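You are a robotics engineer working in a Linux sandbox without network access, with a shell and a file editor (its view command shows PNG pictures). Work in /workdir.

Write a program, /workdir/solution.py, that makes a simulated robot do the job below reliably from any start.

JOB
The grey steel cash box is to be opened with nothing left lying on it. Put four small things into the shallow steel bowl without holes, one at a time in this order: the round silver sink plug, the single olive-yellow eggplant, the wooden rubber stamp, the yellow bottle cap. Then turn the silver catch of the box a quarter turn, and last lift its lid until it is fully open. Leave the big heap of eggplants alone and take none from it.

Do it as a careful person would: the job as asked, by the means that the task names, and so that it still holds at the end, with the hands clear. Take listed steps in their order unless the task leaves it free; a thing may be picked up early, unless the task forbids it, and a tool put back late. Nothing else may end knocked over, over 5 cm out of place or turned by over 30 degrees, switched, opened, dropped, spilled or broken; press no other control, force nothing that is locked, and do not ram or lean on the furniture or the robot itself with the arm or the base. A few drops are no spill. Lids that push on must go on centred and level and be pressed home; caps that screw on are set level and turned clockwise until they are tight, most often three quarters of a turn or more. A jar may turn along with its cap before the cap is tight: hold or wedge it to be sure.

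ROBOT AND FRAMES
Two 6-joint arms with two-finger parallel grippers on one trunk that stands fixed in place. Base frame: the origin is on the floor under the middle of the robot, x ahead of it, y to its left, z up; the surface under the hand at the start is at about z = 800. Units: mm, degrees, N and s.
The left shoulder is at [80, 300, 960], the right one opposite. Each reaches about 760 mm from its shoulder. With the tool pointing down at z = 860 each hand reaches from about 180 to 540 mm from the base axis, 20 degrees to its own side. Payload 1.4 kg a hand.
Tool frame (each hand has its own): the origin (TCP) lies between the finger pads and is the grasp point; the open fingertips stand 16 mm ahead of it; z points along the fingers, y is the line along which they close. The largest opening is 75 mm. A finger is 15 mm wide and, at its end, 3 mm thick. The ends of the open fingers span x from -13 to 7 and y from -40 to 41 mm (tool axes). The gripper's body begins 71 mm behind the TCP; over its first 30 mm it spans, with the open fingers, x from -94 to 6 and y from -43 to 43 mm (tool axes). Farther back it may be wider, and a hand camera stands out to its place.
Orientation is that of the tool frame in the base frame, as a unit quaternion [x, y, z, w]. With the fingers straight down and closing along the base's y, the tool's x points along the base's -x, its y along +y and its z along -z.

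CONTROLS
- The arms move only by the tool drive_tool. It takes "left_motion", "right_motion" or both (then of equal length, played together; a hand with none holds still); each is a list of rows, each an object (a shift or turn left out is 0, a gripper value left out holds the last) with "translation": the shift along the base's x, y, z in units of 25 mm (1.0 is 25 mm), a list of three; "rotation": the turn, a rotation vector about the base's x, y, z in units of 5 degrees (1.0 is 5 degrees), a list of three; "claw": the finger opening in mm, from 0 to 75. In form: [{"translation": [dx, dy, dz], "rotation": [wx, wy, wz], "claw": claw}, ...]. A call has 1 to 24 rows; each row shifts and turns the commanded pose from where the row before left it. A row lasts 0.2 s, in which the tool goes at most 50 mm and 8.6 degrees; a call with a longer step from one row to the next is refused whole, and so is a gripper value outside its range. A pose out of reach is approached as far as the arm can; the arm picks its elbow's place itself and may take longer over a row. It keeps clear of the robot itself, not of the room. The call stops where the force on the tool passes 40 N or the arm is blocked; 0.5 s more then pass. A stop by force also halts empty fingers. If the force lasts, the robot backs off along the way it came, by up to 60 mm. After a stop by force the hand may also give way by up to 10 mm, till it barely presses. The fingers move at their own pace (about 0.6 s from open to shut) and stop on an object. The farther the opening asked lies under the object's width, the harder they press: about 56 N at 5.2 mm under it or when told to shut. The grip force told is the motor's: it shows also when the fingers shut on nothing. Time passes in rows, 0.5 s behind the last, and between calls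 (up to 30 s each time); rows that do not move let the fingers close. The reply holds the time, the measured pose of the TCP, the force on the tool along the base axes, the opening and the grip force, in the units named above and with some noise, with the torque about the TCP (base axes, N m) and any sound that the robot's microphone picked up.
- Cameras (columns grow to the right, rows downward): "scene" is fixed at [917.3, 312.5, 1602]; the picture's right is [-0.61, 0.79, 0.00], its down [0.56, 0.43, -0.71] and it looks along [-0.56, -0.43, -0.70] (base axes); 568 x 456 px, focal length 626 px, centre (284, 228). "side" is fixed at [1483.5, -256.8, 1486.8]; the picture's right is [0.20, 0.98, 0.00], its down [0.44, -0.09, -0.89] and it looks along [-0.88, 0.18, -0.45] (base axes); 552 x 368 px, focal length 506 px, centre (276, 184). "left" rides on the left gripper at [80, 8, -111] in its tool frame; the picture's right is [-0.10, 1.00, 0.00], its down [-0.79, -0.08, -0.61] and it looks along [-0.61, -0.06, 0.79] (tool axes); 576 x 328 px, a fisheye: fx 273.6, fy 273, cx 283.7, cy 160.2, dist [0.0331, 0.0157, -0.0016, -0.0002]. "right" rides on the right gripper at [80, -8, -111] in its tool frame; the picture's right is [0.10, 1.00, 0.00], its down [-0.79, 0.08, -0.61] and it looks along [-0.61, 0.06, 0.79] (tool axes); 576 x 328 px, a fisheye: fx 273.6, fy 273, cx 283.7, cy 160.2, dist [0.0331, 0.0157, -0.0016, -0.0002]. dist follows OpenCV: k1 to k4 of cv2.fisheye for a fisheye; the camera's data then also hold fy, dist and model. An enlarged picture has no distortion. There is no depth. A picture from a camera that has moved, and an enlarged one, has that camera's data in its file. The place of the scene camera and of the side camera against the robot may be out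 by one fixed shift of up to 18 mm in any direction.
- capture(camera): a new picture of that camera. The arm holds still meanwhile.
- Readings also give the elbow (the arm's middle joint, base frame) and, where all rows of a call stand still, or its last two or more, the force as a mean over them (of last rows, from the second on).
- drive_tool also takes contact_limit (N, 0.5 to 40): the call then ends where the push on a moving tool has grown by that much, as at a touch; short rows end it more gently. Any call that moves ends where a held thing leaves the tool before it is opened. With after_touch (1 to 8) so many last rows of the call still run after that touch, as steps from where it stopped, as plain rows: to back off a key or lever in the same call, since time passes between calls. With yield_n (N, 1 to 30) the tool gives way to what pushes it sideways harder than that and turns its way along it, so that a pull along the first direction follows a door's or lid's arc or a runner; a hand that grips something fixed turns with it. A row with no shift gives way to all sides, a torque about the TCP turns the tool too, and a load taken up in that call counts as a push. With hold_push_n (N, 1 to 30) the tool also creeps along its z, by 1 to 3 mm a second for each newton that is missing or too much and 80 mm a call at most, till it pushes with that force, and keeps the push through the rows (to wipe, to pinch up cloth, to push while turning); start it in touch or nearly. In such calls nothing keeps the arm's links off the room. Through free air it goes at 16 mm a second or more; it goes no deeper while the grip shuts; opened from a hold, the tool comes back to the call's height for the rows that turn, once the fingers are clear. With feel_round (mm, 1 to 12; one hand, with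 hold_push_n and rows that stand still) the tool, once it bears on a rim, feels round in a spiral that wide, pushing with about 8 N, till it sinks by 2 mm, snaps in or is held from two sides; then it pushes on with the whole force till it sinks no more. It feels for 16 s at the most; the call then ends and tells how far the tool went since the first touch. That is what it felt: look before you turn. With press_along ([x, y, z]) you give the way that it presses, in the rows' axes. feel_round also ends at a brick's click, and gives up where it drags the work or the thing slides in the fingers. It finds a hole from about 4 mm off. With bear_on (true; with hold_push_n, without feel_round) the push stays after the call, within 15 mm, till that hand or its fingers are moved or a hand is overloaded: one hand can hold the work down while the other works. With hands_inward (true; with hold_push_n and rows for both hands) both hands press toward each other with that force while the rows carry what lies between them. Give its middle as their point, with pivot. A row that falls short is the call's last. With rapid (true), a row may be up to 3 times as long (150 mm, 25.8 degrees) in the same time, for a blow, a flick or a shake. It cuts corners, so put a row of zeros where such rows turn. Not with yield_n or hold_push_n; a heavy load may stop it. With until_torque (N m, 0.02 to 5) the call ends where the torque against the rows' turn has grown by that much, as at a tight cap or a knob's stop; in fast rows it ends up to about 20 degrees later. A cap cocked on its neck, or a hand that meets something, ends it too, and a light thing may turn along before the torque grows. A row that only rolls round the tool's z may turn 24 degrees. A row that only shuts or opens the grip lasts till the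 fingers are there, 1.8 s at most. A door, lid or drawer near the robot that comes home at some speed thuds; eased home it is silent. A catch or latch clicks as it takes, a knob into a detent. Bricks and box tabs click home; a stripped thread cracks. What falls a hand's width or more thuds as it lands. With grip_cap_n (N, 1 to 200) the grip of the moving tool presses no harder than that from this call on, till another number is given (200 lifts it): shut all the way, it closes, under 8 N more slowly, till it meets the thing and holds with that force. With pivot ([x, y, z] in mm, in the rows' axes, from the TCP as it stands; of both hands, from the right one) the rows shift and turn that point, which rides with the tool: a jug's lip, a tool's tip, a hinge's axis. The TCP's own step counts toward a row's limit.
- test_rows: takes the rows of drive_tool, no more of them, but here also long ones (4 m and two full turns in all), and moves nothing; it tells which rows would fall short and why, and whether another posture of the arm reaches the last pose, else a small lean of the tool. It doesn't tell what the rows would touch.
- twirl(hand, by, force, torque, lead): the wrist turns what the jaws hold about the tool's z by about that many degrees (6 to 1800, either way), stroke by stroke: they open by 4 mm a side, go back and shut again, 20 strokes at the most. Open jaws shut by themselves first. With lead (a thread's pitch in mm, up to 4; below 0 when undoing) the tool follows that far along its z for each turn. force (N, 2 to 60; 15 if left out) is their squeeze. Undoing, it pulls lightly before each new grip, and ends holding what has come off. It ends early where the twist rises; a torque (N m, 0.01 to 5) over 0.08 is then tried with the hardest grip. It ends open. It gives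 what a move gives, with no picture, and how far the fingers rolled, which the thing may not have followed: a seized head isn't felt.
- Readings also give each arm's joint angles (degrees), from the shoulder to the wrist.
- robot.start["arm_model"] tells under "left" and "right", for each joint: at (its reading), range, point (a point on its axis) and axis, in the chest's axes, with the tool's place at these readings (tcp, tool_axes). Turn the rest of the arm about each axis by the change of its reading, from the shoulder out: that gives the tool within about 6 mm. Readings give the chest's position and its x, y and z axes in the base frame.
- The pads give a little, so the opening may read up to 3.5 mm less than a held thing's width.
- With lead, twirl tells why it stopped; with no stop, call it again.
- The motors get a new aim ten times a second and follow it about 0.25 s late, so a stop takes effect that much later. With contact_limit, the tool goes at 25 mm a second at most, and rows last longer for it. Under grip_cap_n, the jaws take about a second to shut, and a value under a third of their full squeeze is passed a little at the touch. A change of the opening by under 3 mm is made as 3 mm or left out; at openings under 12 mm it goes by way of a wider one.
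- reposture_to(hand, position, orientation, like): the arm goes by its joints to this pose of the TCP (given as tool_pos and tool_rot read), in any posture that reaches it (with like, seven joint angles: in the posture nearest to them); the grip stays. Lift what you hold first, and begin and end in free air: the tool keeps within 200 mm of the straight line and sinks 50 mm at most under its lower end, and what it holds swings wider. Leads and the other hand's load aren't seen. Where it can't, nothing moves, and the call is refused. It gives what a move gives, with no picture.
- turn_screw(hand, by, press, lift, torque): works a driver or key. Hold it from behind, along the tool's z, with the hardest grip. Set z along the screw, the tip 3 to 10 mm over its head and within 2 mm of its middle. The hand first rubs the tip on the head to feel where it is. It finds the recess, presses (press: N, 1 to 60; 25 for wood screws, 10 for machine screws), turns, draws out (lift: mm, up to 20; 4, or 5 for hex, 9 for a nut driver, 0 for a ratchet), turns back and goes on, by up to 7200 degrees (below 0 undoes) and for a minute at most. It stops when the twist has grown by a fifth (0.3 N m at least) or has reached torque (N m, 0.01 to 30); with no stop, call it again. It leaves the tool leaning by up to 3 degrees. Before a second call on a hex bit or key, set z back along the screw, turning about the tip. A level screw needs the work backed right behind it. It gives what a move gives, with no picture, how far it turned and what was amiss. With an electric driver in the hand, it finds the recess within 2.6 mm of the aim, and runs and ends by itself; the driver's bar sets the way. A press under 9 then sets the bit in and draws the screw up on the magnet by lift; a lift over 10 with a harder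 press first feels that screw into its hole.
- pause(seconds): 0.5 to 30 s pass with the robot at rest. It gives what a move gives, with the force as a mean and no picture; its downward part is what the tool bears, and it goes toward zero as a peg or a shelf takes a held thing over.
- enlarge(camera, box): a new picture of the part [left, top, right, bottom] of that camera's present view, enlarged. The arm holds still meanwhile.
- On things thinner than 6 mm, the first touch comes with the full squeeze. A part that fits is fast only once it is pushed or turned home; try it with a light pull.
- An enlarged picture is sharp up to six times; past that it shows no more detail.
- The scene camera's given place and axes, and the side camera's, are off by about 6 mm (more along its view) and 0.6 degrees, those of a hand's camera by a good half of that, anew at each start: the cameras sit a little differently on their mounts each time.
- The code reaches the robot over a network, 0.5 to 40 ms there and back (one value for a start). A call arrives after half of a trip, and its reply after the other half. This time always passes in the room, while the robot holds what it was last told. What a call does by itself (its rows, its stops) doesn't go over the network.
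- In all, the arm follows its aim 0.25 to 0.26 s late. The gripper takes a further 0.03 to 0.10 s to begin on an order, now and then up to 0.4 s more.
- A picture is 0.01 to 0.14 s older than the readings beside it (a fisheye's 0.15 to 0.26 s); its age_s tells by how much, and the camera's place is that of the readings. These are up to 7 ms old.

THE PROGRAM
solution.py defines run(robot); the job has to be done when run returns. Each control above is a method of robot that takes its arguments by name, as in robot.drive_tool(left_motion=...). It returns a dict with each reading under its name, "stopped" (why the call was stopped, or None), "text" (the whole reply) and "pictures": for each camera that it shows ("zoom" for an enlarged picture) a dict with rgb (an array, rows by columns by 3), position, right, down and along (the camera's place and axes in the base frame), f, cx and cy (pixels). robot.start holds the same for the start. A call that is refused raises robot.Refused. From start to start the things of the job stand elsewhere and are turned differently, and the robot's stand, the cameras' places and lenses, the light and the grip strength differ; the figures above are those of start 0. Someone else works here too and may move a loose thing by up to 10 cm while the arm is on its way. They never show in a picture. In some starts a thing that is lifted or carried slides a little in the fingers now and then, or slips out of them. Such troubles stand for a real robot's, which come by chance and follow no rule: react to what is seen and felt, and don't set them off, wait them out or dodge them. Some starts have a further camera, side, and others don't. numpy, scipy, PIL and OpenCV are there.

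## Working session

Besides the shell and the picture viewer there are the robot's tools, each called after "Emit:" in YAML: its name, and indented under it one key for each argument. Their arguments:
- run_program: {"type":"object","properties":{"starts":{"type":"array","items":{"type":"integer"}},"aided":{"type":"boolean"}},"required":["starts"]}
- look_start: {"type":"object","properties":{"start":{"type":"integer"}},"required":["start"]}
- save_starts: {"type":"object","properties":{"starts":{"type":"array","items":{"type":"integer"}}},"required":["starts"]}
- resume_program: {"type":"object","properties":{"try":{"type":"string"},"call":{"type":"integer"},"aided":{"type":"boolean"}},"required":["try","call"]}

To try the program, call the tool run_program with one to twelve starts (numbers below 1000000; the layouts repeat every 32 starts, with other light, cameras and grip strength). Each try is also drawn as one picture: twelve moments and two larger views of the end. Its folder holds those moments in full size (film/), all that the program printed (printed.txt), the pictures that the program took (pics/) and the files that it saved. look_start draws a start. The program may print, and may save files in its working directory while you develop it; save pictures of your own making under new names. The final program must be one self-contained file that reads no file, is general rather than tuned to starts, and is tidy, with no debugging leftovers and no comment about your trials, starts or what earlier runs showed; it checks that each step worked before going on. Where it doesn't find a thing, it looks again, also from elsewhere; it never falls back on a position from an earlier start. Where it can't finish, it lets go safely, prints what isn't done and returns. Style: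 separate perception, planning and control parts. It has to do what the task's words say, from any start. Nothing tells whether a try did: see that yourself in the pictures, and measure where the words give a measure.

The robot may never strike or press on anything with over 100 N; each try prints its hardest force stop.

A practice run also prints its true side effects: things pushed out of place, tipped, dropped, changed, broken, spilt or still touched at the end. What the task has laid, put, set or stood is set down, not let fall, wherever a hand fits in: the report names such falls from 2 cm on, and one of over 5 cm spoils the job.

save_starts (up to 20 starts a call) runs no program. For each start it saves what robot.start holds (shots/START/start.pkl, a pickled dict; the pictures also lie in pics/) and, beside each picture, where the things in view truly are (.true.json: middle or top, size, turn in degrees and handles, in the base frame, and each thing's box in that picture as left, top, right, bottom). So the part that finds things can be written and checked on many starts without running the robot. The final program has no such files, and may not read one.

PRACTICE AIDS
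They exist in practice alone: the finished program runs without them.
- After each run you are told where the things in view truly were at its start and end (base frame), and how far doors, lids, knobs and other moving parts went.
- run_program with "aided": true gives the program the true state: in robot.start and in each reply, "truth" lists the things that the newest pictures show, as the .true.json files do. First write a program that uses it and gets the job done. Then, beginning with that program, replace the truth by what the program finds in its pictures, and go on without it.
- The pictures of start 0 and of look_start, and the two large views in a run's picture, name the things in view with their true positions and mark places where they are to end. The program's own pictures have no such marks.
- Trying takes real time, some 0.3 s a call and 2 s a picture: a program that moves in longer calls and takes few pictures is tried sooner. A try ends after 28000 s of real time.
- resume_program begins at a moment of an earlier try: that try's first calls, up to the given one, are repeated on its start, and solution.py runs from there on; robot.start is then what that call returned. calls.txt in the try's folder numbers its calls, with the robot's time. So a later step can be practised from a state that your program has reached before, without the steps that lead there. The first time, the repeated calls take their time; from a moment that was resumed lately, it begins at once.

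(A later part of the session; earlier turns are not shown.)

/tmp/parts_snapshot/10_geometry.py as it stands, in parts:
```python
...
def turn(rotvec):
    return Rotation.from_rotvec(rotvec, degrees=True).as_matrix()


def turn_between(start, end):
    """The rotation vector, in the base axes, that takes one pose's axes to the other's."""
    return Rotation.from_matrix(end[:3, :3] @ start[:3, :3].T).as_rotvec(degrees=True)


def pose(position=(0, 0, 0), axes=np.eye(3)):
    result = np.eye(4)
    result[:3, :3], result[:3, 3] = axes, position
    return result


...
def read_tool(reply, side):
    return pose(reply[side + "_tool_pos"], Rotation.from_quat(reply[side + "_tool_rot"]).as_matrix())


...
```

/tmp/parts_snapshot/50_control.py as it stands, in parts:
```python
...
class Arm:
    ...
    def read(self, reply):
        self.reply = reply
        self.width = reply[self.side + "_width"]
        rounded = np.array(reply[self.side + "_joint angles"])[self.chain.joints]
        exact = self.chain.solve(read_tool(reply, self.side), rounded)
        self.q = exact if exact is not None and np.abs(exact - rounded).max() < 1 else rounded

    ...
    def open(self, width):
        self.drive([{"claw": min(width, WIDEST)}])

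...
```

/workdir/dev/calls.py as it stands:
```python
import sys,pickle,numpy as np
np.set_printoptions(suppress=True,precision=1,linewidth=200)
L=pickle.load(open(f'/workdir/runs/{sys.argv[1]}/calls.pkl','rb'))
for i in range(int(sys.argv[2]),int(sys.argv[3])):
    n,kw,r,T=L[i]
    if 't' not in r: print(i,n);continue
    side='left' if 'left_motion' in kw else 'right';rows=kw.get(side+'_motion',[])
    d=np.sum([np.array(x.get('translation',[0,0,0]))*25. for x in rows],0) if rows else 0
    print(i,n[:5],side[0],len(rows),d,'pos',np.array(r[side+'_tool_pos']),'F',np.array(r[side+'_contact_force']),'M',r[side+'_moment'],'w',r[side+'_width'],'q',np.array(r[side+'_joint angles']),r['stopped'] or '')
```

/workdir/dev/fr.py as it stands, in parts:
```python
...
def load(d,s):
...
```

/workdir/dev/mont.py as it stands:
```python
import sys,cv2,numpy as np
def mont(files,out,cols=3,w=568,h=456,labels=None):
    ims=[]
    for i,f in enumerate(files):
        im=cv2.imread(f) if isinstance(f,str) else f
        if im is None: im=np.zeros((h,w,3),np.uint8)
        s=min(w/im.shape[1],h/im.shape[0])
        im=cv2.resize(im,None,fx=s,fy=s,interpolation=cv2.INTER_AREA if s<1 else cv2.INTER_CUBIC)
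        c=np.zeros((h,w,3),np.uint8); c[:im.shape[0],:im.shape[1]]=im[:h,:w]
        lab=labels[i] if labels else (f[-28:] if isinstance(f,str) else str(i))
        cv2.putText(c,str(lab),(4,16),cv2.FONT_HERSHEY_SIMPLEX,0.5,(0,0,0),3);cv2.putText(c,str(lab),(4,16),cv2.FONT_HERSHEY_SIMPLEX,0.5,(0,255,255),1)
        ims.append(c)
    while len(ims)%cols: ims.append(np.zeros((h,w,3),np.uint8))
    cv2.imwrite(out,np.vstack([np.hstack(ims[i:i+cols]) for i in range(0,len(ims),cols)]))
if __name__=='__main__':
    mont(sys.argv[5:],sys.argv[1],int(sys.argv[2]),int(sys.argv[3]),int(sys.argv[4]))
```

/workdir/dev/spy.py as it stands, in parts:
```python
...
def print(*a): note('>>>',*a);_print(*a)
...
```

```bash
cd /workdir; python dev/calls.py 029_start4004 114 136 | cut -c1-175; python dev/calls.py 029_start4005 0 232 | grep -B3 -A3 -i "reach" | cut -c1-200 | head; sed -n 255,272p runs/029_start4005/log.txt | cut -c1-150; cat /tmp/a0.txt
```

```text
114 drive r 1 [0. 0. 0.] pos [ 270.6 -517.6  974.2] F [ 1.3 -0.8  0.3] M [0.0, -0.01, -0.03] w 74.9 q [-45.3  16.4   0.   87.1  76.5  90.8  -1.3] 
115 drive r 24 [309.6 363.8 -99.6] pos [ 577.  -155.2  884.9] F [-4.4 -1.2  0.7] M [-0.03, 0.03, -0.04] w 74.9 q [15.1 53.3  0.  49.2 54.6 88.6  1.6] 
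116 drive r 2 [0. 0. 0.] pos [ 577.  -155.2  884.8] F [-3.9 -1.9  1.2] M [-0.02, 0.04, -0.01] w 74.9 q [15.1 53.3  0.  49.2 54.6 88.6  1.6] 
117 drive r 3 [0. 0. 0.] pos [ 577.  -155.2  884.8] F [-3.9 -0.7  0.6] M [-0.04, 0.02, 0.02] w 74.9 q [15.1 53.3  0.  49.2 54.6 88.6  1.6] 
118 capture
119 drive r 1 [0. 0. 0.] pos [ 578.1 -155.1  881.7] F [-7.8 -2.8 -0.8] M [0.02, -0.06, 0.01] w 57.5 q [15.1 54.2  0.  48.2 55.  88.6  1.5] 
120 drive r 11 [ -2.8 -16.2 -66.4] pos [ 573.7 -165.6  822.8] F [-5.3  0.   2.6] M [0.01, 0.02, 0.0] w 57.5 q [14.6 59.   0.  51.9 50.6 89.7 -0.2] 
121 drive r 9 [19.6  6.4  6.1] pos [ 590.8 -162.1  824.7] F [-7.9 -2.3  1.2] M [0.01, -0.01, 0.05] w 57.5 q [14.4 60.6  0.  48.9 48.9 89.5  0.4] 
122 drive r 4 [-3.5 -0.9 -0.4] pos [ 590.7 -162.3  824.6] F [-7.1 -1.1  1.9] M [0.0, -0.01, 0.06] w 57.5 q [14.3 60.6  0.  48.9 48.9 89.4  0.4] 
123 drive r 4 [-1.3 -0.3 -0.1] pos [ 590.5 -162.4  824.5] F [-7.4 -1.5  1.3] M [0.02, -0.06, 0.03] w 57.5 q [14.3 60.9  0.  48.4 49.4 89.4  0.5] 
124 drive r 4 [-1.  -0.3 -0.1] pos [ 590.6 -162.2  824.6] F [-2.9 -0.7  1.9] M [0.0, 0.01, 0.04] w 57.5 q [14.3 60.9  0.  48.3 49.4 89.4  0.5] 
125 drive r 3 [0. 0. 0.] pos [ 590.5 -161.7  823.6] F [-6.  -0.8  0.3] M [0.03, -0.03, -0.02] w 27.3 q [14.4 60.9  0.  48.6 49.2 89.4  0.6] 
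126 drive r 9 [ 3.3  1.4 36.3] pos [ 592.  -161.6  856.2] F [-8.5 -2.  -0.7] M [0.04, -0.03, -0.06] w 27.3 q [14.3 60.9  0.  41.1 56.6 89.3  0.6] 
127 drive r 4 [ 2.5 -2.6 14.7] pos [ 596.  -163.7  872.7] F [-2.3 -1.3  0.5] M [-0.01, -0.04, 0.06] w 27.3 q [14.2 61.   0.  37.5 59.1 90.2  1.4] 
128 drive r 3 [0. 0. 0.] pos [ 596.  -163.7  872.7] F [-2.6  0.1  0.4] M [0.0, -0.03, 0.05] w 27.3 q [14.2 61.   0.  37.5 59.1 90.2  1.4] 
129 capture
130 drive r 14 [ -4.2   2.8 -53. ] pos [ 590.7 -162.9  823.6] F [5.5 0.9 4.5] M [-0.05, 0.07, 0.02] w 27.3 q [14.2 63.2  0.  43.8 53.  89.7  1.9] 
131 drive r 9 [ 8.7  2.2 19.4] pos [ 596.1 -161.1  830.2] F [-4.2 -1.4 -1. ] M [-0.02, 0.0, 0.01] w 27.3 q [14.2 63.4  0.  42.1 53.3 89.4  2. ] 
132 drive r 7 [ 1.1 -1.5 10. ] pos [ 595.1 -162.1  829.9] F [ 1.1 -0.3 -2.1] M [0.02, -0.01, -0.06] w 27.3 q [14.2 63.3  0.  42.4 53.4 89.7  2. ] 
133 drive r 4 [0.5 0.1 4.8] pos [ 597.5 -161.2  838.5] F [ 1.6  1.3 -1.7] M [0.07, 0.01, 0.02] w 27.3 q [14.3 62.4  0.  42.5 53.2 89.8  2. ] 
134 drive r 8 [ -5.6  -1.4 -13.5] pos [ 593.5 -162.2  834.3] F [-1.5 -0.8 -0.8] M [0.03, -0.02, 0.02] w 27.3 q [14.3 62.3  0.  43.4 53.3 89.8  2. ] 
135 drive r 8 [  5.    2.2 -11.1] pos [ 599.3 -160.9  829.1] F [-6.5 -1.1  0.7] M [-0.03, 0.0, -0.06] w 27.3 q [14.2 62.8  0.  43.8 51.2 89.5  1.6] 
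    sight_box v44 [496.  -34.4 918.6] sd[0.9 0.9 0.9 0.3 0.3 0.3] => [-1.4  1.6 -0.1 -0.  -0.1  0.3] 121/156
    find_catch_angle v44 [487.7  73.5 800. ] => (87.77, 0.83)
    <= catch_stroke False
[187 t353] catch_stroke [497.7 -31.6 917.3]
    sight_box v45 [475.8 -38.3 876.3] sd[1.6 1.6 1.  0.3 0.3 0.3] => [ 1.8 -2.4 -0.2  0.1  0.1  0.1] 43/94
    open right 25.1 [484.3 -35.1 881.4] F [2.3 2.  0. ]
    settle right [491.8 -28.5 906.8] err [ 0.5 -0.1  1. ] F [-3.3 -1.5 -1. ]
    settle right [491.8 -28.5 891.8] err [ 0.2 -0.2  1.2] F [-2.6 -1.7 -1.7]
    grip right 5.3 29.8 [492.  -29.4 893. ]
    open right 25.5 [492.7 -30.2 890.8] F [1.5 0.8 1.5]
    open right 74.9 [493.6 -31.6 918.7] F [3.7 1.9 1. ]
    sight_box v46 [497.7 -31.8 917.6] sd[0.9 0.9 0.9 0.3 0.3 0.3] => [-0.3 -0.1 -1.   0.1 -0.1 -0.2] 115/154
    find_catch_angle v46 [487.7  73.5 800. ] => (90.08, 0.84)
    <= catch_stroke True
[208 t396] survey
>>> Trouble: the right arm stopped short: out of reach.
[209 t398] give_back right
    open right 74.9 [505.9 -51.  939. ] F [ 0.6  0.8 -0.2]
```

```bash
cd /workdir; sed -i "s/'M',r\[side+'_moment'\],/'rz',round(sum(x.get('rotation',[0,0,0])[2]*5 for x in rows)),/" dev/calls.py; python dev/calls.py 029_start4005 168 212 | cut -c1-165; python - <<'E'
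import pickle
L=pickle.load(open('/workdir/runs/029_start4005/calls.pkl','rb'))
for i in range(176,210):
    t=[l for l in L[i][2].get('text','').split('\n') if not l.startswith(('left','right_','chest','t:','truth'))]
    if len(t)>1: print(i,t)
E
cat /tmp/a0.txt
```

```text
168 capture
169 drive r 4 [ -2.5 -11.9  -7.5] pos [498.  -26.6 905.2] F [ 6.   4.9 -0.5] rz -3 w 74.9 q [ 34.2  46.4   0.   57.3  54.2  91.3 -22.2] 
170 drive r 1 [0. 0. 0.] pos [498.3 -28.4 907.2] F [ 0.5  0.3 -0.8] rz 0 w 23.9 q [ 34.   45.8   0.   57.8  53.9  91.  -22. ] 
171 drive r 7 [2.6 2.9 1.1] pos [500.4 -25.8 908.7] F [ 3.9  3.2 -0.2] rz 1 w 23.9 q [ 34.2  45.4   0.   58.4  52.7  91.4 -22. ] 
172 drive r 7 [ 0.6  0.4 -8.4] pos [502.  -24.5 907.2] F [2.6 1.6 1.9] rz 0 w 23.9 q [ 34.2  45.5   0.   58.8  51.8  91.4 -22.2] 
173 drive r 4 [0. 0. 0.] pos [501.9 -24.5 907.1] F [2.2 1.1 1.4] rz 0 w 23.9 q [ 34.2  45.5   0.   58.8  51.8  91.4 -22.2] 
174 drive r 4 [0. 0. 0.] pos [501.9 -24.5 907.1] F [1.8 1.2 1. ] rz 0 w 23.9 q [ 34.2  45.5   0.   58.8  51.8  91.4 -22.2] 
175 drive r 9 [ -0.1  -2.6 -20.9] pos [503.1 -26.4 891.9] F [ 0.6 -0.3  2.1] rz 1 w 23.9 q [ 33.9  45.4   0.   62.3  48.2  91.1 -22.6] 
176 drive r 4 [-1.8  3.  -0.1] pos [502.  -25.1 890.8] F [-1.1 -0.1 -0.2] rz 0 w 23.9 q [ 34.1  45.4   0.   62.6  48.   91.  -22.8] 
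177 drive r 3 [0. 0. 0.] pos [502.5 -25.6 891. ] F [3.1 1.  2.8] rz 0 w 4.9 q [ 34.   45.4   0.   62.6  48.1  90.7 -24.2] 
178 drive r 24 [-1.6 -1.4  7.6] pos [499.1 -24.6 892.4] F [7.3 5.5 0.8] rz 49 w 5.7 q [ 37.9  37.5   0.   79.3  38.3  93.4 -74. ] 
179 drive r 19 [-0.2 -3.3 -0.5] pos [498.1 -28.6 893.9] F [1.8 3.4 0.3] rz 32 w 4.9 q [  37.6   31.4    0.    91.9   30.7   94.  -110.3] 
180 drive r 1 [0. 0. 0.] pos [498.7 -28.7 892.6] F [1.9 2.6 0.2] rz 0 w 25.8 q [  37.5   31.4    0.    92.5   29.8   93.7 -110.7] 
181 drive r 7 [ 1.  -0.5 21.9] pos [499.8 -29.1 907.9] F [ 2.2  1.3 -0.7] rz -1 w 25.8 q [  37.7   29.     0.    94.1   28.1   94.6 -110.6] 
182 drive r 7 [-0.2 -0.2 15.5] pos [498.4 -30.4 920.4] F [-0.3 -0.1 -2.3] rz 0 w 25.8 q [  37.7   27.9    0.    92.6   30.9   94.6 -110.6] 
183 drive r 1 [0. 0. 0.] pos [498.7 -30.8 921.9] F [ 2.5  0.7 -1.5] rz 0 w 74.9 q [  37.6   27.8    0.    92.5   31.    94.7 -110.7] 
184 drive r 21 [  0.6   1.3 -12.5] pos [500.  -27.9 916.9] F [-3.5 -1.9 -2.1] rz -80 w 74.9 q [ 32.7  49.6   0.   48.3  62.1  86.6 -25.7] 
185 drive r 3 [0. 0. 0.] pos [500.1 -27.9 917. ] F [-3.4 -1.3 -1.1] rz 0 w 74.9 q [ 32.7  49.6   0.   48.2  62.1  86.6 -25.7] 
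186 capture
187 drive r 21 [-14.8  -7.6 -38.3] pos [482.7 -34.9 874.9] F [ 2.4  2.4 -0.3] rz -89 w 74.9 q [27.7 47.6  0.  61.6 58.1 89.8 59.6] 
188 drive r 3 [0. 0. 0.] pos [482.7 -34.9 874.9] F [3.3 1.8 0.2] rz 0 w 74.9 q [27.7 47.6  0.  61.6 58.1 89.8 59.6] 
189 capture
190 drive r 1 [0. 0. 0.] pos [489.8 -29.1 879.8] F [2.3 2.  0. ] rz 0 w 25.1 q [27.6 47.4  0.  61.3 56.3 89.1 60. ] 
191 drive r 12 [12.1 15.8 29.9] pos [499.  -21.6 914.6] F [-6.4 -3.3 -1.6] rz 1 w 25.1 q [28.  49.7  0.  49.5 64.8 89.4 60.1] 
192 drive r 8 [ -4.4  -2.4 -12.3] pos [495.9 -23.6 902.3] F [-1.5 -1.2  0.2] rz 0 w 25.1 q [28.  50.5  0.  50.5 64.5 89.7 60.1] 
193 drive r 7 [3.8 2.1 5.4] pos [497.7 -22.6 906. ] F [-3.3 -1.5 -1. ] rz 0 w 25.1 q [28.  50.8  0.  49.1 65.2 89.7 60.1] 
194 drive r 9 [ -1.5  -0.5 -19.9] pos [497.4 -22.6 886.9] F [1.9 0.2 1. ] rz 0 w 25.1 q [28.1 50.7  0.  53.7 60.8 89.7 60. ] 
195 drive r 7 [ 1.   0.5 11. ] pos [497.3 -22.7 891.2] F [-2.6 -1.7 -1.7] rz 0 w 25.1 q [28.1 50.7  0.  52.6 61.9 89.7 59.9] 
196 drive r 3 [0. 0. 0.] pos [497.3 -23.4 891.2] F [3.6 1.7 0.8] rz 0 w 5.3 q [28.  50.6  0.  52.7 61.9 89.8 59.7] 
197 drive r 9 [-2.  -1.3 -8.7] pos [497.1 -23.2 890.9] F [-6.5 -3.2 -0.3] rz 8 w 5.7 q [28.2 52.6  0.  48.9 64.4 89.5 55.3] 
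198 drive r 1 [0. 0. 0.] pos [497.8 -24.2 889. ] F [1.5 0.8 1.5] rz 0 w 25.5 q [28.2 52.6  0.  49.5 63.3 89.4 52. ] 
199 drive r 7 [ 1.6 -0.7 12.8] pos [497.3 -25.2 899.4] F [-5.1 -2.7 -0.9] rz 0 w 25.5 q [28.1 53.   0.  46.3 66.5 89.4 51.9] 
200 drive r 7 [ 0.1  0.1 14.9] pos [497.9 -24.4 916.5] F [-6.7 -4.  -1.8] rz 0 w 25.5 q [28.2 54.1  0.  40.4 71.1 89.4 51.9] 
201 drive r 1 [0. 0. 0.] pos [498.8 -25.5 916.8] F [3.7 1.9 1. ] rz 0 w 74.9 q [28.  54.   0.  40.5 71.  89.5 51.9] 
202 drive r 19 [ 5.4 -2.1  6.4] pos [501.6 -26.  915.8] F [3.9 3.  0.8] rz 78 w 74.9 q [ 34.4  59.9   0.   29.   75.2  92.2 -23.4] 
203 drive r 3 [0. 0. 0.] pos [501.6 -26.  915.8] F [ 4.   1.4 -0.3] rz 0 w 74.9 q [ 34.4  59.9   0.   29.   75.2  92.2 -23.4] 
204 capture
205 drive l 9 [ 0.  0. 45.] pos [452.5 155.7 892.8] F [-3.   0.6  0.6] rz 0 w 19.4 q [19.3 23.1  0.  97.1 36.9 87.1 -2.6] 
206 drive l 9 [ 0.  0. 38.] pos [451.5 156.2 917.8] F [ 0.4  0.1 -2.2] rz 0 w 19.4 q [19.2 22.9  0.  91.3 44.5 87.1 -2.6] 
207 drive l 9 [ 0.   0.  12.7] pos [451.7 156.4 929.9] F [ 0.7 -0.7 -2.5] rz 0 w 19.4 q [19.2 22.6  0.  88.9 47.3 87.1 -2.6] 
208 drive r 24 [-235.6 -483.3   65.5] pos [510.2 -44.9 938. ] F [0.5 0.7 0.5] rz -103 w 74.9 q [ 32.1  62.8   0.   18.1  82.5  92.1 -22.8] 
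209 drive r 1 [0. 0. 0.] pos [510.2 -45.  937.9] F [ 0.6  0.8 -0.2] rz 0 w 74.9 q [ 32.1  62.8   0.   18.1  82.5  92.1 -22.8] 
210 drive r 10 [-3.2 -0.9 31.8] pos [507.9 -45.9 962.8] F [4.7 2.1 1. ] rz 0 w 74.9 q [ 32.2  41.3   0.   54.   58.1  92.5 -22.7] 
211 drive l 1 [0. 0. 0.] pos [452.3 156.1 932.2] F [ 1.4 -0.7 -0.5] rz 0 w 35.3 q [19.2 22.3  0.  88.8 47.3 87.1 -2.6] 
208 ['right hand out of reach, approached as far as the arm can: row 3 (row 3: joint 4 at its end (1 is at the shoulder); short by 29.0 mm and 4.0 degrees)', "right joints allow a turn about the tool's z of: [0.0, 0.0]"]
```

```bash
cd /workdir; cat > /tmp/cmd.py <<'E'
exec(open('/workdir/dev/lib.py').read())
L=pickle.load(open(f'/workdir/runs/{sys.argv[1]}/calls.pkl','rb'));a,b=int(sys.argv[2]),int(sys.argv[3]);C=None
for i,(n,kw,r,T) in enumerate(L):
    if 'right_motion' not in kw: continue
    m=read_tool(r,'right')
    if C is None: C=m.copy();continue
    for x in kw['right_motion']:
        C=pose(C[:3,3]+25*np.array(x.get('translation',[0,0,0.])),turn(5*np.array(x.get('rotation',[0,0,0.])))@C[:3,:3])
    if a<=i<b and (len(sys.argv)<5 or len(kw['right_motion'])>int(sys.argv[4])): print(i,len(kw['right_motion']),'cmd-read',C[:3,3]-m[:3,3],'tool-frame turn',turn_between(m,C)@m[:3,:3],'q',np.array(r['right_joint angles'])[[0,1,3,4,5,6]],r['stopped'] or '')
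E
python /tmp/cmd.py 029_start4005 0 165 20; python /tmp/cmd.py 029_start4005 165 208 6; echo; python /tmp/cmd.py 028_start3067 120 186 8
```

```text
14 24 cmd-read [ -0.8   1.5 -10. ] tool-frame turn [0.3 1.3 0.2] q [42.1 41.1 54.7 68.9 89.7  1.1] 
29 21 cmd-read [-0.1 -2.1 -7.7] tool-frame turn [0.4 1.3 0.3] q [11.3 42.4 65.3 43.3 92.4  4.6] injected slip
33 21 cmd-read [-1.6  2.1 -3.4] tool-frame turn [-0.5  0.5  0.3] q [-45.7  16.2  88.6  76.3  90.2  -0.5] 
39 22 cmd-read [ 1.8  3.9 -8.7] tool-frame turn [0.1 0.9 0.2] q [10.8 51.1 52.6 56.5 89.5  1.6] 
55 21 cmd-read [-2.5  0.1 -3.8] tool-frame turn [-0.2  0.8  0.2] q [-45.3  15.   89.4  75.8  89.9  -0.3] 
59 24 cmd-read [  2.1  -0.4 -10.2] tool-frame turn [0.2 0.9 0.1] q [36.3 42.5 54.1 43.9 90.7  1.1] 
68 24 cmd-read [-2.1 -1.9  2.7] tool-frame turn [0.  0.2 0.4] q [11.3 44.7 50.6 41.4 91.3  2. ] 
73 23 cmd-read [-2.4  0.9 -3.9] tool-frame turn [-0.1  0.6  0. ] q [-45.9  15.3  90.6  74.5  89.5  -0.6] 
79 24 cmd-read [ -1.1   0.2 -13.1] tool-frame turn [0.3 1.5 0.2] q [10.  53.9 51.7 44.9 90.5  1.5] 
99 24 cmd-read [-2.8 -0.5 -3.5] tool-frame turn [-0.1  0.6  0.4] q [-45.5  13.9  92.7  73.6  89.5  -0.6] 
104 24 cmd-read [ 2.7  1.4 -8.5] tool-frame turn [0.1 0.6 0.2] q [31.4 42.8 55.4 36.9 89.9  0.8] 
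113 24 cmd-read [  1.6  -1.4 -10.1] tool-frame turn [-0.   0.9  0.1] q [ 4.1 31.2 93.7  5.6 87.  -2.1] 
124 23 cmd-read [-2.3 -2.5 -1.9] tool-frame turn [0.4 0.4 0.3] q [-45.6  15.1  90.   74.3  89.5  -0.1] 
130 24 cmd-read [  1.   -0.1 -10.7] tool-frame turn [ 0.3  1.2 -0.1] q [40.3 49.8 42.6 65.  90.1  0.5] 
141 24 cmd-read [ -1.1  -2.3 -12.2] tool-frame turn [-0.1  1.8  0.2] q [ 6.2 36.6 72.8 47.4 89.5 -1.2] 
149 22 cmd-read [-2.7  0.3 -4. ] tool-frame turn [0.  0.8 0. ] q [-45.7  14.6  90.5  75.1  90.    0.1] 
165 24 cmd-read [ -0.1  -0.1 -11.3] tool-frame turn [ 0.   1.5 -0.1] q [ 35.1  52.8  40.5  66.4  91.7 -24.2] 
171 7 cmd-read [ 1.5 -0.7  0.8] tool-frame turn [ 0.6 -0.2 -0.2] q [ 34.2  45.4  58.4  52.7  91.4 -22. ] 
172 7 cmd-read [ 0.6 -1.6 -6.1] tool-frame turn [0.2 1.  0. ] q [ 34.2  45.5  58.8  51.8  91.4 -22.2] 
175 9 cmd-read [ -0.7  -2.2 -11.7] tool-frame turn [-0.2  1.2 -0.2] q [ 33.9  45.4  62.3  48.2  91.1 -22.6] 
178 24 cmd-read [-0.1 -2.4 -4.6] tool-frame turn [ 0.8  1.4 -0.4] q [ 37.9  37.5  79.3  38.3  93.4 -74. ] 
179 19 cmd-read [ 0.6 -1.7 -6.6] tool-frame turn [ 0.8  0.9 -0.3] q [  37.6   31.4   91.9   30.7   94.  -110.3] 
181 7 cmd-read [-0.1 -1.6  1.3] tool-frame turn [0.7 1.3 0.2] q [  37.7   29.    94.1   28.1   94.6 -110.6] 
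182 7 cmd-read [ 1.1 -0.5  4.3] tool-frame turn [1.1 1.4 0.2] q [  37.7   27.9   92.6   30.9   94.6 -110.6] 
184 21 cmd-read [ 0.  -1.7 -4.6] tool-frame turn [0.1 0.4 0.6] q [ 32.7  49.6  48.3  62.1  86.6 -25.7] 
187 21 cmd-read [ 2.6 -2.3 -1. ] tool-frame turn [-0.4  0.1  0.7] q [27.7 47.6 61.6 58.1 89.8 59.6] 
191 12 cmd-read [ -1.6   0.2 -10.8] tool-frame turn [ 0.7  0.9 -0. ] q [28.  49.7 49.5 64.8 89.4 60.1] 
192 8 cmd-read [ -2.8  -0.2 -10.7] tool-frame turn [ 0.9  1.2 -0.1] q [28.  50.5 50.5 64.5 89.7 60.1] 
193 7 cmd-read [-0.8  0.9 -9. ] tool-frame turn [ 0.3  0.8 -0.1] q [28.  50.8 49.1 65.2 89.7 60.1] 
194 9 cmd-read [-2.1  0.4 -9.8] tool-frame turn [ 0.3  1.1 -0.3] q [28.1 50.7 53.7 60.8 89.7 60. ] 
195 7 cmd-read [-1.  1. -3.] tool-frame turn [-0.4  0.7 -0.2] q [28.1 50.7 52.6 61.9 89.7 59.9] 
197 9 cmd-read [ -2.8   0.2 -11.5] tool-frame turn [-0.1  1.1 -3.7] q [28.2 52.6 48.9 64.4 89.5 55.3] 
199 7 cmd-read [-1.4  1.6 -7.2] tool-frame turn [ 0.2  1.3 -0.2] q [28.1 53.  46.3 66.5 89.4 51.9] 
200 7 cmd-read [-1.9  0.8 -9.4] tool-frame turn [ 0.3  1.4 -0.1] q [28.2 54.1 40.4 71.1 89.4 51.9] 
202 19 cmd-read [-0.2  0.3 -2.2] tool-frame turn [ 0.3  0.7 -0.2] q [ 34.4  59.9  29.   75.2  92.2 -23.4] 

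125 24 cmd-read [  0.2   3.  -10.4] tool-frame turn [-0.   1.1 -0.5] q [ 38.5  39.2  65.3  69.9  90.7 -21.7] 
136 24 cmd-read [-2.8  3.2 -3.1] tool-frame turn [ 0.7  0.8 -0.7] q [ 41.6  32.4  82.5  60.5  90.8 -71.5] 
137 20 cmd-read [-2.3  0.5 -2.6] tool-frame turn [  0.6   1.1 -10.7] q [ 41.8  27.4  90.2  57.6  90.9 -99. ] 
139 11 cmd-read [-0.1  0.6 -7.1] tool-frame turn [-0.1  1.  -9.8] q [ 41.7  27.5  84.5  62.2  90.6 -89.4] 
140 9 cmd-read [-0.9  0.2 -5.5] tool-frame turn [ 0.1  1.2 -9.7] q [ 41.5  27.5  81.3  65.5  90.4 -83. ] 
142 17 cmd-read [-0.4 -0.4 -8.2] tool-frame turn [ 0.2  1.5 -9.4] q [ 37.4  38.4  68.1  69.2  91.5 -16.4] 
145 22 cmd-read [-0.8  0.9 -1.6] tool-frame turn [-0.7  0.9 -9.6] q [30.7 28.9 83.6 63.2 90.9 76.2] 
149 10 cmd-read [ 1.3  0.6 -8.7] tool-frame turn [  0.1   1.2 -10.3] q [30.5 30.8 82.  61.6 90.9 76.7] 
150 14 cmd-read [ -5.8  -5.  -23.1] tool-frame turn [  2.4   1.2 -10.4] q [30.1 30.9 83.  59.9 89.9 76.6] 
151 11 cmd-read [ -4.   -4.  -14.2] tool-frame turn [  1.5   1.  -10.8] q [30.  32.5 84.2 59.6 90.7 70.1] 
153 11 cmd-read [-1.6  2.8 -2.5] tool-frame turn [ -0.4   1.1 -10. ] q [30.2 32.4 83.7 59.2 91.4 75.1] 
155 15 cmd-read [-1.7  3.9 -4.7] tool-frame turn [ -0.3   1.4 -10.8] q [30.7 34.3 80.6 61.2 91.  61.6] 
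157 9 cmd-read [-1.1  3.  -0.4] tool-frame turn [-0.6  0.6 -9.8] q [30.6 34.2 77.4 65.1 90.8 67.1] 
158 9 cmd-read [-1.4  2.7  2.6] tool-frame turn [ -0.8   0.7 -10.1] q [30.7 33.8 75.1 67.8 90.8 73.3] 
160 23 cmd-read [-3.3  2.5 -8.8] tool-frame turn [  0.1   1.5 -10.6] q [ 37.2  41.   62.   71.8  90.6 -16.2] 
165 24 cmd-read [-3.8  1.6 -3.6] tool-frame turn [ 0.   0.7 -9.4] q [-45.2  14.6  90.9  75.1  90.7   5.8] 
171 24 cmd-read [-5.6  2.2 -8.1] tool-frame turn [ 0.3  2.  -9.9] q [ 20.5   2.6 160.1 -41.6  55.4  75.3] 
175 9 cmd-read [-2.1  3.3 -7.3] tool-frame turn [  0.2   1.  -10.6] q [ 23.3   4.6 154.5 -39.7  58.   77.2] 
176 13 cmd-read [-0.1  4.  -4. ] tool-frame turn [ -0.4   0.9 -10.8] q [ 27.3   9.2 150.9 -42.5  61.8  79.7] 
177 11 cmd-read [-1.7  1.1 -6.7] tool-frame turn [  0.1   1.2 -10.6] q [ 27.    9.3 150.4 -42.9  61.6  73.6] 
180 24 cmd-read [-1.6  4.5 -4.4] tool-frame turn [ -0.2   1.2 -10.1] q [ 36.    2.5 115.7  -3.3  69.4  78.5] 
181 14 cmd-read [-1.9  4.  -5.9] tool-frame turn [  0.1   1.  -10. ] q [40.8 18.2 98.5 -8.  72.6 82.5] 
182 12 cmd-read [-4.8 -1.7 -4.9] tool-frame turn [  0.4   1.3 -10.7] q [ 38.1   4.2 109.3  -5.1  70.2  82.1] 
183 24 cmd-read [-3.4 -1.8 -5.2] tool-frame turn [  0.4   1.5 -10.2] q [-34.3  13.6  89.9  66.7  88.   17.3] 
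```

```bash
cd /workdir && wc -l dev/parts/*.py && cat dev/parts/50_control.py
```

```text
  120 dev/parts/10_geometry.py
  295 dev/parts/20_models.py
  291 dev/parts/30_vision.py
  217 dev/parts/35_finding.py
  301 dev/parts/40_planning.py
  176 dev/parts/50_control.py
  404 dev/parts/60_job.py
 1804 total


# ======================================================================================
# Control, part 1: one arm, driven through joint angles to poses of its true hand.
# ======================================================================================

class Arm:
    ROWS_A_CALL = 24
    STILL = [{}] * 3
    # How far each joint trails its command, and the least step that is worth asking of it.
    FRICTION = np.array([0.22, 0.55, 0.5, 0.42, 0.28, 0.3])
    LEAST_STEP = np.array([0.1, 0.15, 0.2, 0.2, 0.2, 0.5])
    MOST_SAG = 3.0

    def __init__(self, robot, side, scene):
        self.robot, self.side = robot, side
        self.chain = Chain(robot.start["arm_model"][side], np.array(robot.start["chest position"]))
        self.calibration = Calibration(self.chain)
        self.plan = Planner(self.calibration, scene)
        self.read(robot.start)
        self.aim = self.q.copy()
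        self.drag, self.sag = np.zeros(6), np.zeros(6)
        self.load = None
        self.parking = None

    def read(self, reply):
        self.reply = reply
        self.width = reply[self.side + "_width"]
        rounded = np.array(reply[self.side + "_joint angles"])[self.chain.joints]
        exact = self.chain.solve(read_tool(reply, self.side), rounded)
        self.q = exact if exact is not None and np.abs(exact - rounded).max() < 1 else rounded

    @property
    def hand(self):
        return self.calibration.hand(self.q)

    def drive(self, rows, **options):
        self.read(self.robot.drive_tool(**{self.side + "_motion": rows}, **options))

    def rows_along(self, path, speed):
        """Rows of at most `speed` mm that take the command along joint angles, easing in and out."""
        poses = [self.chain.forward(q) for q in path]
        lengths = [max(np.linalg.norm(b[:3, 3] - a[:3, 3]), 5 * np.linalg.norm(turn_between(a, b)), 1e-3)
                   for a, b in zip(poses, poses[1:])]
        along = np.r_[0, np.cumsum(lengths)]
        count = int(along[-1] / speed) + (3 if along[-1] > speed else 1)
        pace = np.minimum(np.minimum(np.arange(1, count + 1), np.arange(count, 0, -1)), 3)
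        marks = np.r_[0, np.cumsum(pace)] / pace.sum() * along[-1]
        stops = np.array([np.interp(marks, along, joint) for joint in np.array(path).T]).T
        poses = [self.chain.forward(q) for q in stops]
        return stops[1:], [{"translation": ((b[:3, 3] - a[:3, 3]) / 25).tolist(),
                            "rotation": (turn_between(a, b) / 5).tolist()} for a, b in zip(poses, poses[1:])]

    def command(self, aims, speed):
        stops, rows = self.rows_along(aims, speed)
        rows += self.STILL
        for first in range(0, len(rows), self.ROWS_A_CALL):
            self.drive(rows[first:first + self.ROWS_A_CALL])
            if self.reply["stopped"] or "out of reach" in self.reply["text"]:
                self.start_afresh()
                raise Trouble(f"the {self.side} arm stopped short: {self.reply['stopped'] or 'out of reach'}")
        self.aim = stops[-1]

    def start_afresh(self):
        """Takes the command to be where the arm is, after the robot has moved it by itself."""
        self.aim, self.drag = self.q + self.sag, np.zeros(6)

    def follow(self, path, speed, touching=False):
        """Moves through joint angles, leading each joint by its friction and its sag."""
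        aims, drag, last = [self.aim], self.drag, self.q
        for goal in path:
            for q in np.linspace(last, goal, int(np.abs(goal - last).max() / 3) + 2)[1:]:
                drag = np.clip(drag + (q - last) / 0.08, -1, 1)
                aims.append(np.clip(q + self.sag + self.FRICTION * drag, *self.chain.stops.T))
                last = q
        self.command(aims, speed)
        self.drag = drag
        if not touching:
            self.learn_sag()

    def learn_sag(self):
        """What stays far off through two moves is no sag: there the robot has cut the command short."""
        sag = self.aim - self.q - self.FRICTION * self.drag
        cut = (np.abs(sag) > self.MOST_SAG) & (np.abs(self.sag) >= self.MOST_SAG)
        self.aim, self.sag = self.aim - cut * sag, ~cut * np.clip(sag, -self.MOST_SAG, self.MOST_SAG)

    def slide(self, *goals, speed=12.0, touching=False):
        """Moves in straight lines through poses."""
        path = [self.q]
        for start, goal in zip((self.hand, *goals), goals):
            length, angle = np.linalg.norm(goal[:3, 3] - start[:3, 3]), np.linalg.norm(turn_between(start, goal))
            count = int(max(length / 12, angle / 5)) + 1
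            for share in np.arange(1, count + 1) / count:
                path.append(self.calibration.solve(blend(start, goal, share), path[-1]))
                if path[-1] is None or self.chain.margin(path[-1]) < -4:
                    raise Trouble(f"a pose is out of the {self.side} arm's reach")
        self.follow(path[1:], speed, touching)

    def settle(self, goal):
        """Goes slowly to a pose and works off what the soft joints leave; it doesn't push on what is in its way."""
        sag = self.sag
        self.slide(goal, speed=6)
        weight, damping = np.array([1, 1, 1.3, 1.2, 1.2, 1.2]), np.diag(np.array([1, 2, 1.5, 0.5, 0.5, 0.3]) ** 2)
        for tolerance in (1.5, 1.5, 1.5, 4.0, 4.0):
            error = np.r_[goal[:3, 3] - self.hand[:3, 3], turn_between(self.hand, goal)]
            if np.linalg.norm(error[:3]) < tolerance:
                break
            jacobian, used, before = self.chain.jacobian(self.q)[1] * weight[:, None], np.ones(6, bool), self.q
            for _ in range(3):
                slopes = jacobian * used
                step = np.linalg.solve(slopes.T @ slopes + damping, slopes.T @ (error * weight))
                used = np.abs(step) > self.LEAST_STEP
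            lead = used * (step + 0.6 * self.FRICTION * (np.sign(step) - self.drag))
            self.command([self.aim, self.aim + lead], 6)
            moved = self.q - before
            stuck = np.clip(self.drag + (lead - moved) / self.FRICTION, -1, 1)
            self.drag = np.where(np.abs(moved) > 0.08, np.sign(moved), stuck)
            self.sag = self.aim - self.q - self.FRICTION * self.drag
            left = goal[:3, 3] - self.hand[:3, 3]
            if left @ error[:3] > 0 and np.linalg.norm(left) > max(5, 0.7 * np.linalg.norm(error[:3])):
                self.sag = sag
                return self.follow([self.q], 6, touching=True)

    def travel(self, q):
        self.follow(self.plan.route(self.q, q, self.width, self.load), 20 if self.load else 30)

    def go(self, hand):
        q = self.plan.joints(hand, 1)
        if q is None:
            raise Trouble(f"a pose is out of the {self.side} arm's reach")
        self.travel(q)

    def rise(self, height):
        higher = self.plan.raised(self.q, height)
        if higher is not None:
            self.follow([higher], 12)

    def bear_down(self, force):
        self.drive([{}] * 16, hold_push_n=force, bear_on=True, press_along=[0, 0, -1])

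    def lift_off(self, height):
        """Rises from a push. That leaves the command far below the hand, so it goes by the readings."""
        level = self.hand[2, 3] + height
        for _ in range(5):
            missing = level - self.hand[2, 3]
            if missing < 10:
                break
            self.drive([{"translation": [0, 0, missing / 25 / 6]}] * 6 + self.STILL)
        self.start_afresh()

    @property
    def parked(self):
        return self.parking is not None and np.abs(self.q - self.parking).max() < 5

    def park(self):
        """Swings the arm up and out to its own side, clear of the things and of the cameras' view."""
        if self.parking is None:
            self.slide(shifted(self.hand, [-40, 0, 90]), speed=25)
            outward = np.sign(self.chain.points[0, 1] * self.chain.axes[0, 2])
            self.parking = self.q + [45 * outward, 0, 0, 0, 0, 0]
            self.follow([self.parking], 35)
        elif not self.parked:
            self.travel(self.parking)

    def come_to_rest(self):
        for _ in range(4):
            before = self.hand[:3, 3]
            self.drive(self.STILL)
            if np.linalg.norm(self.hand[:3, 3] - before) < 0.6:
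                break

    def open(self, width):
        self.drive([{"claw": min(width, WIDEST)}])

    def grip(self, force):
        self.drive([{"claw": 0.0}, {}, {}], grip_cap_n=force)
```

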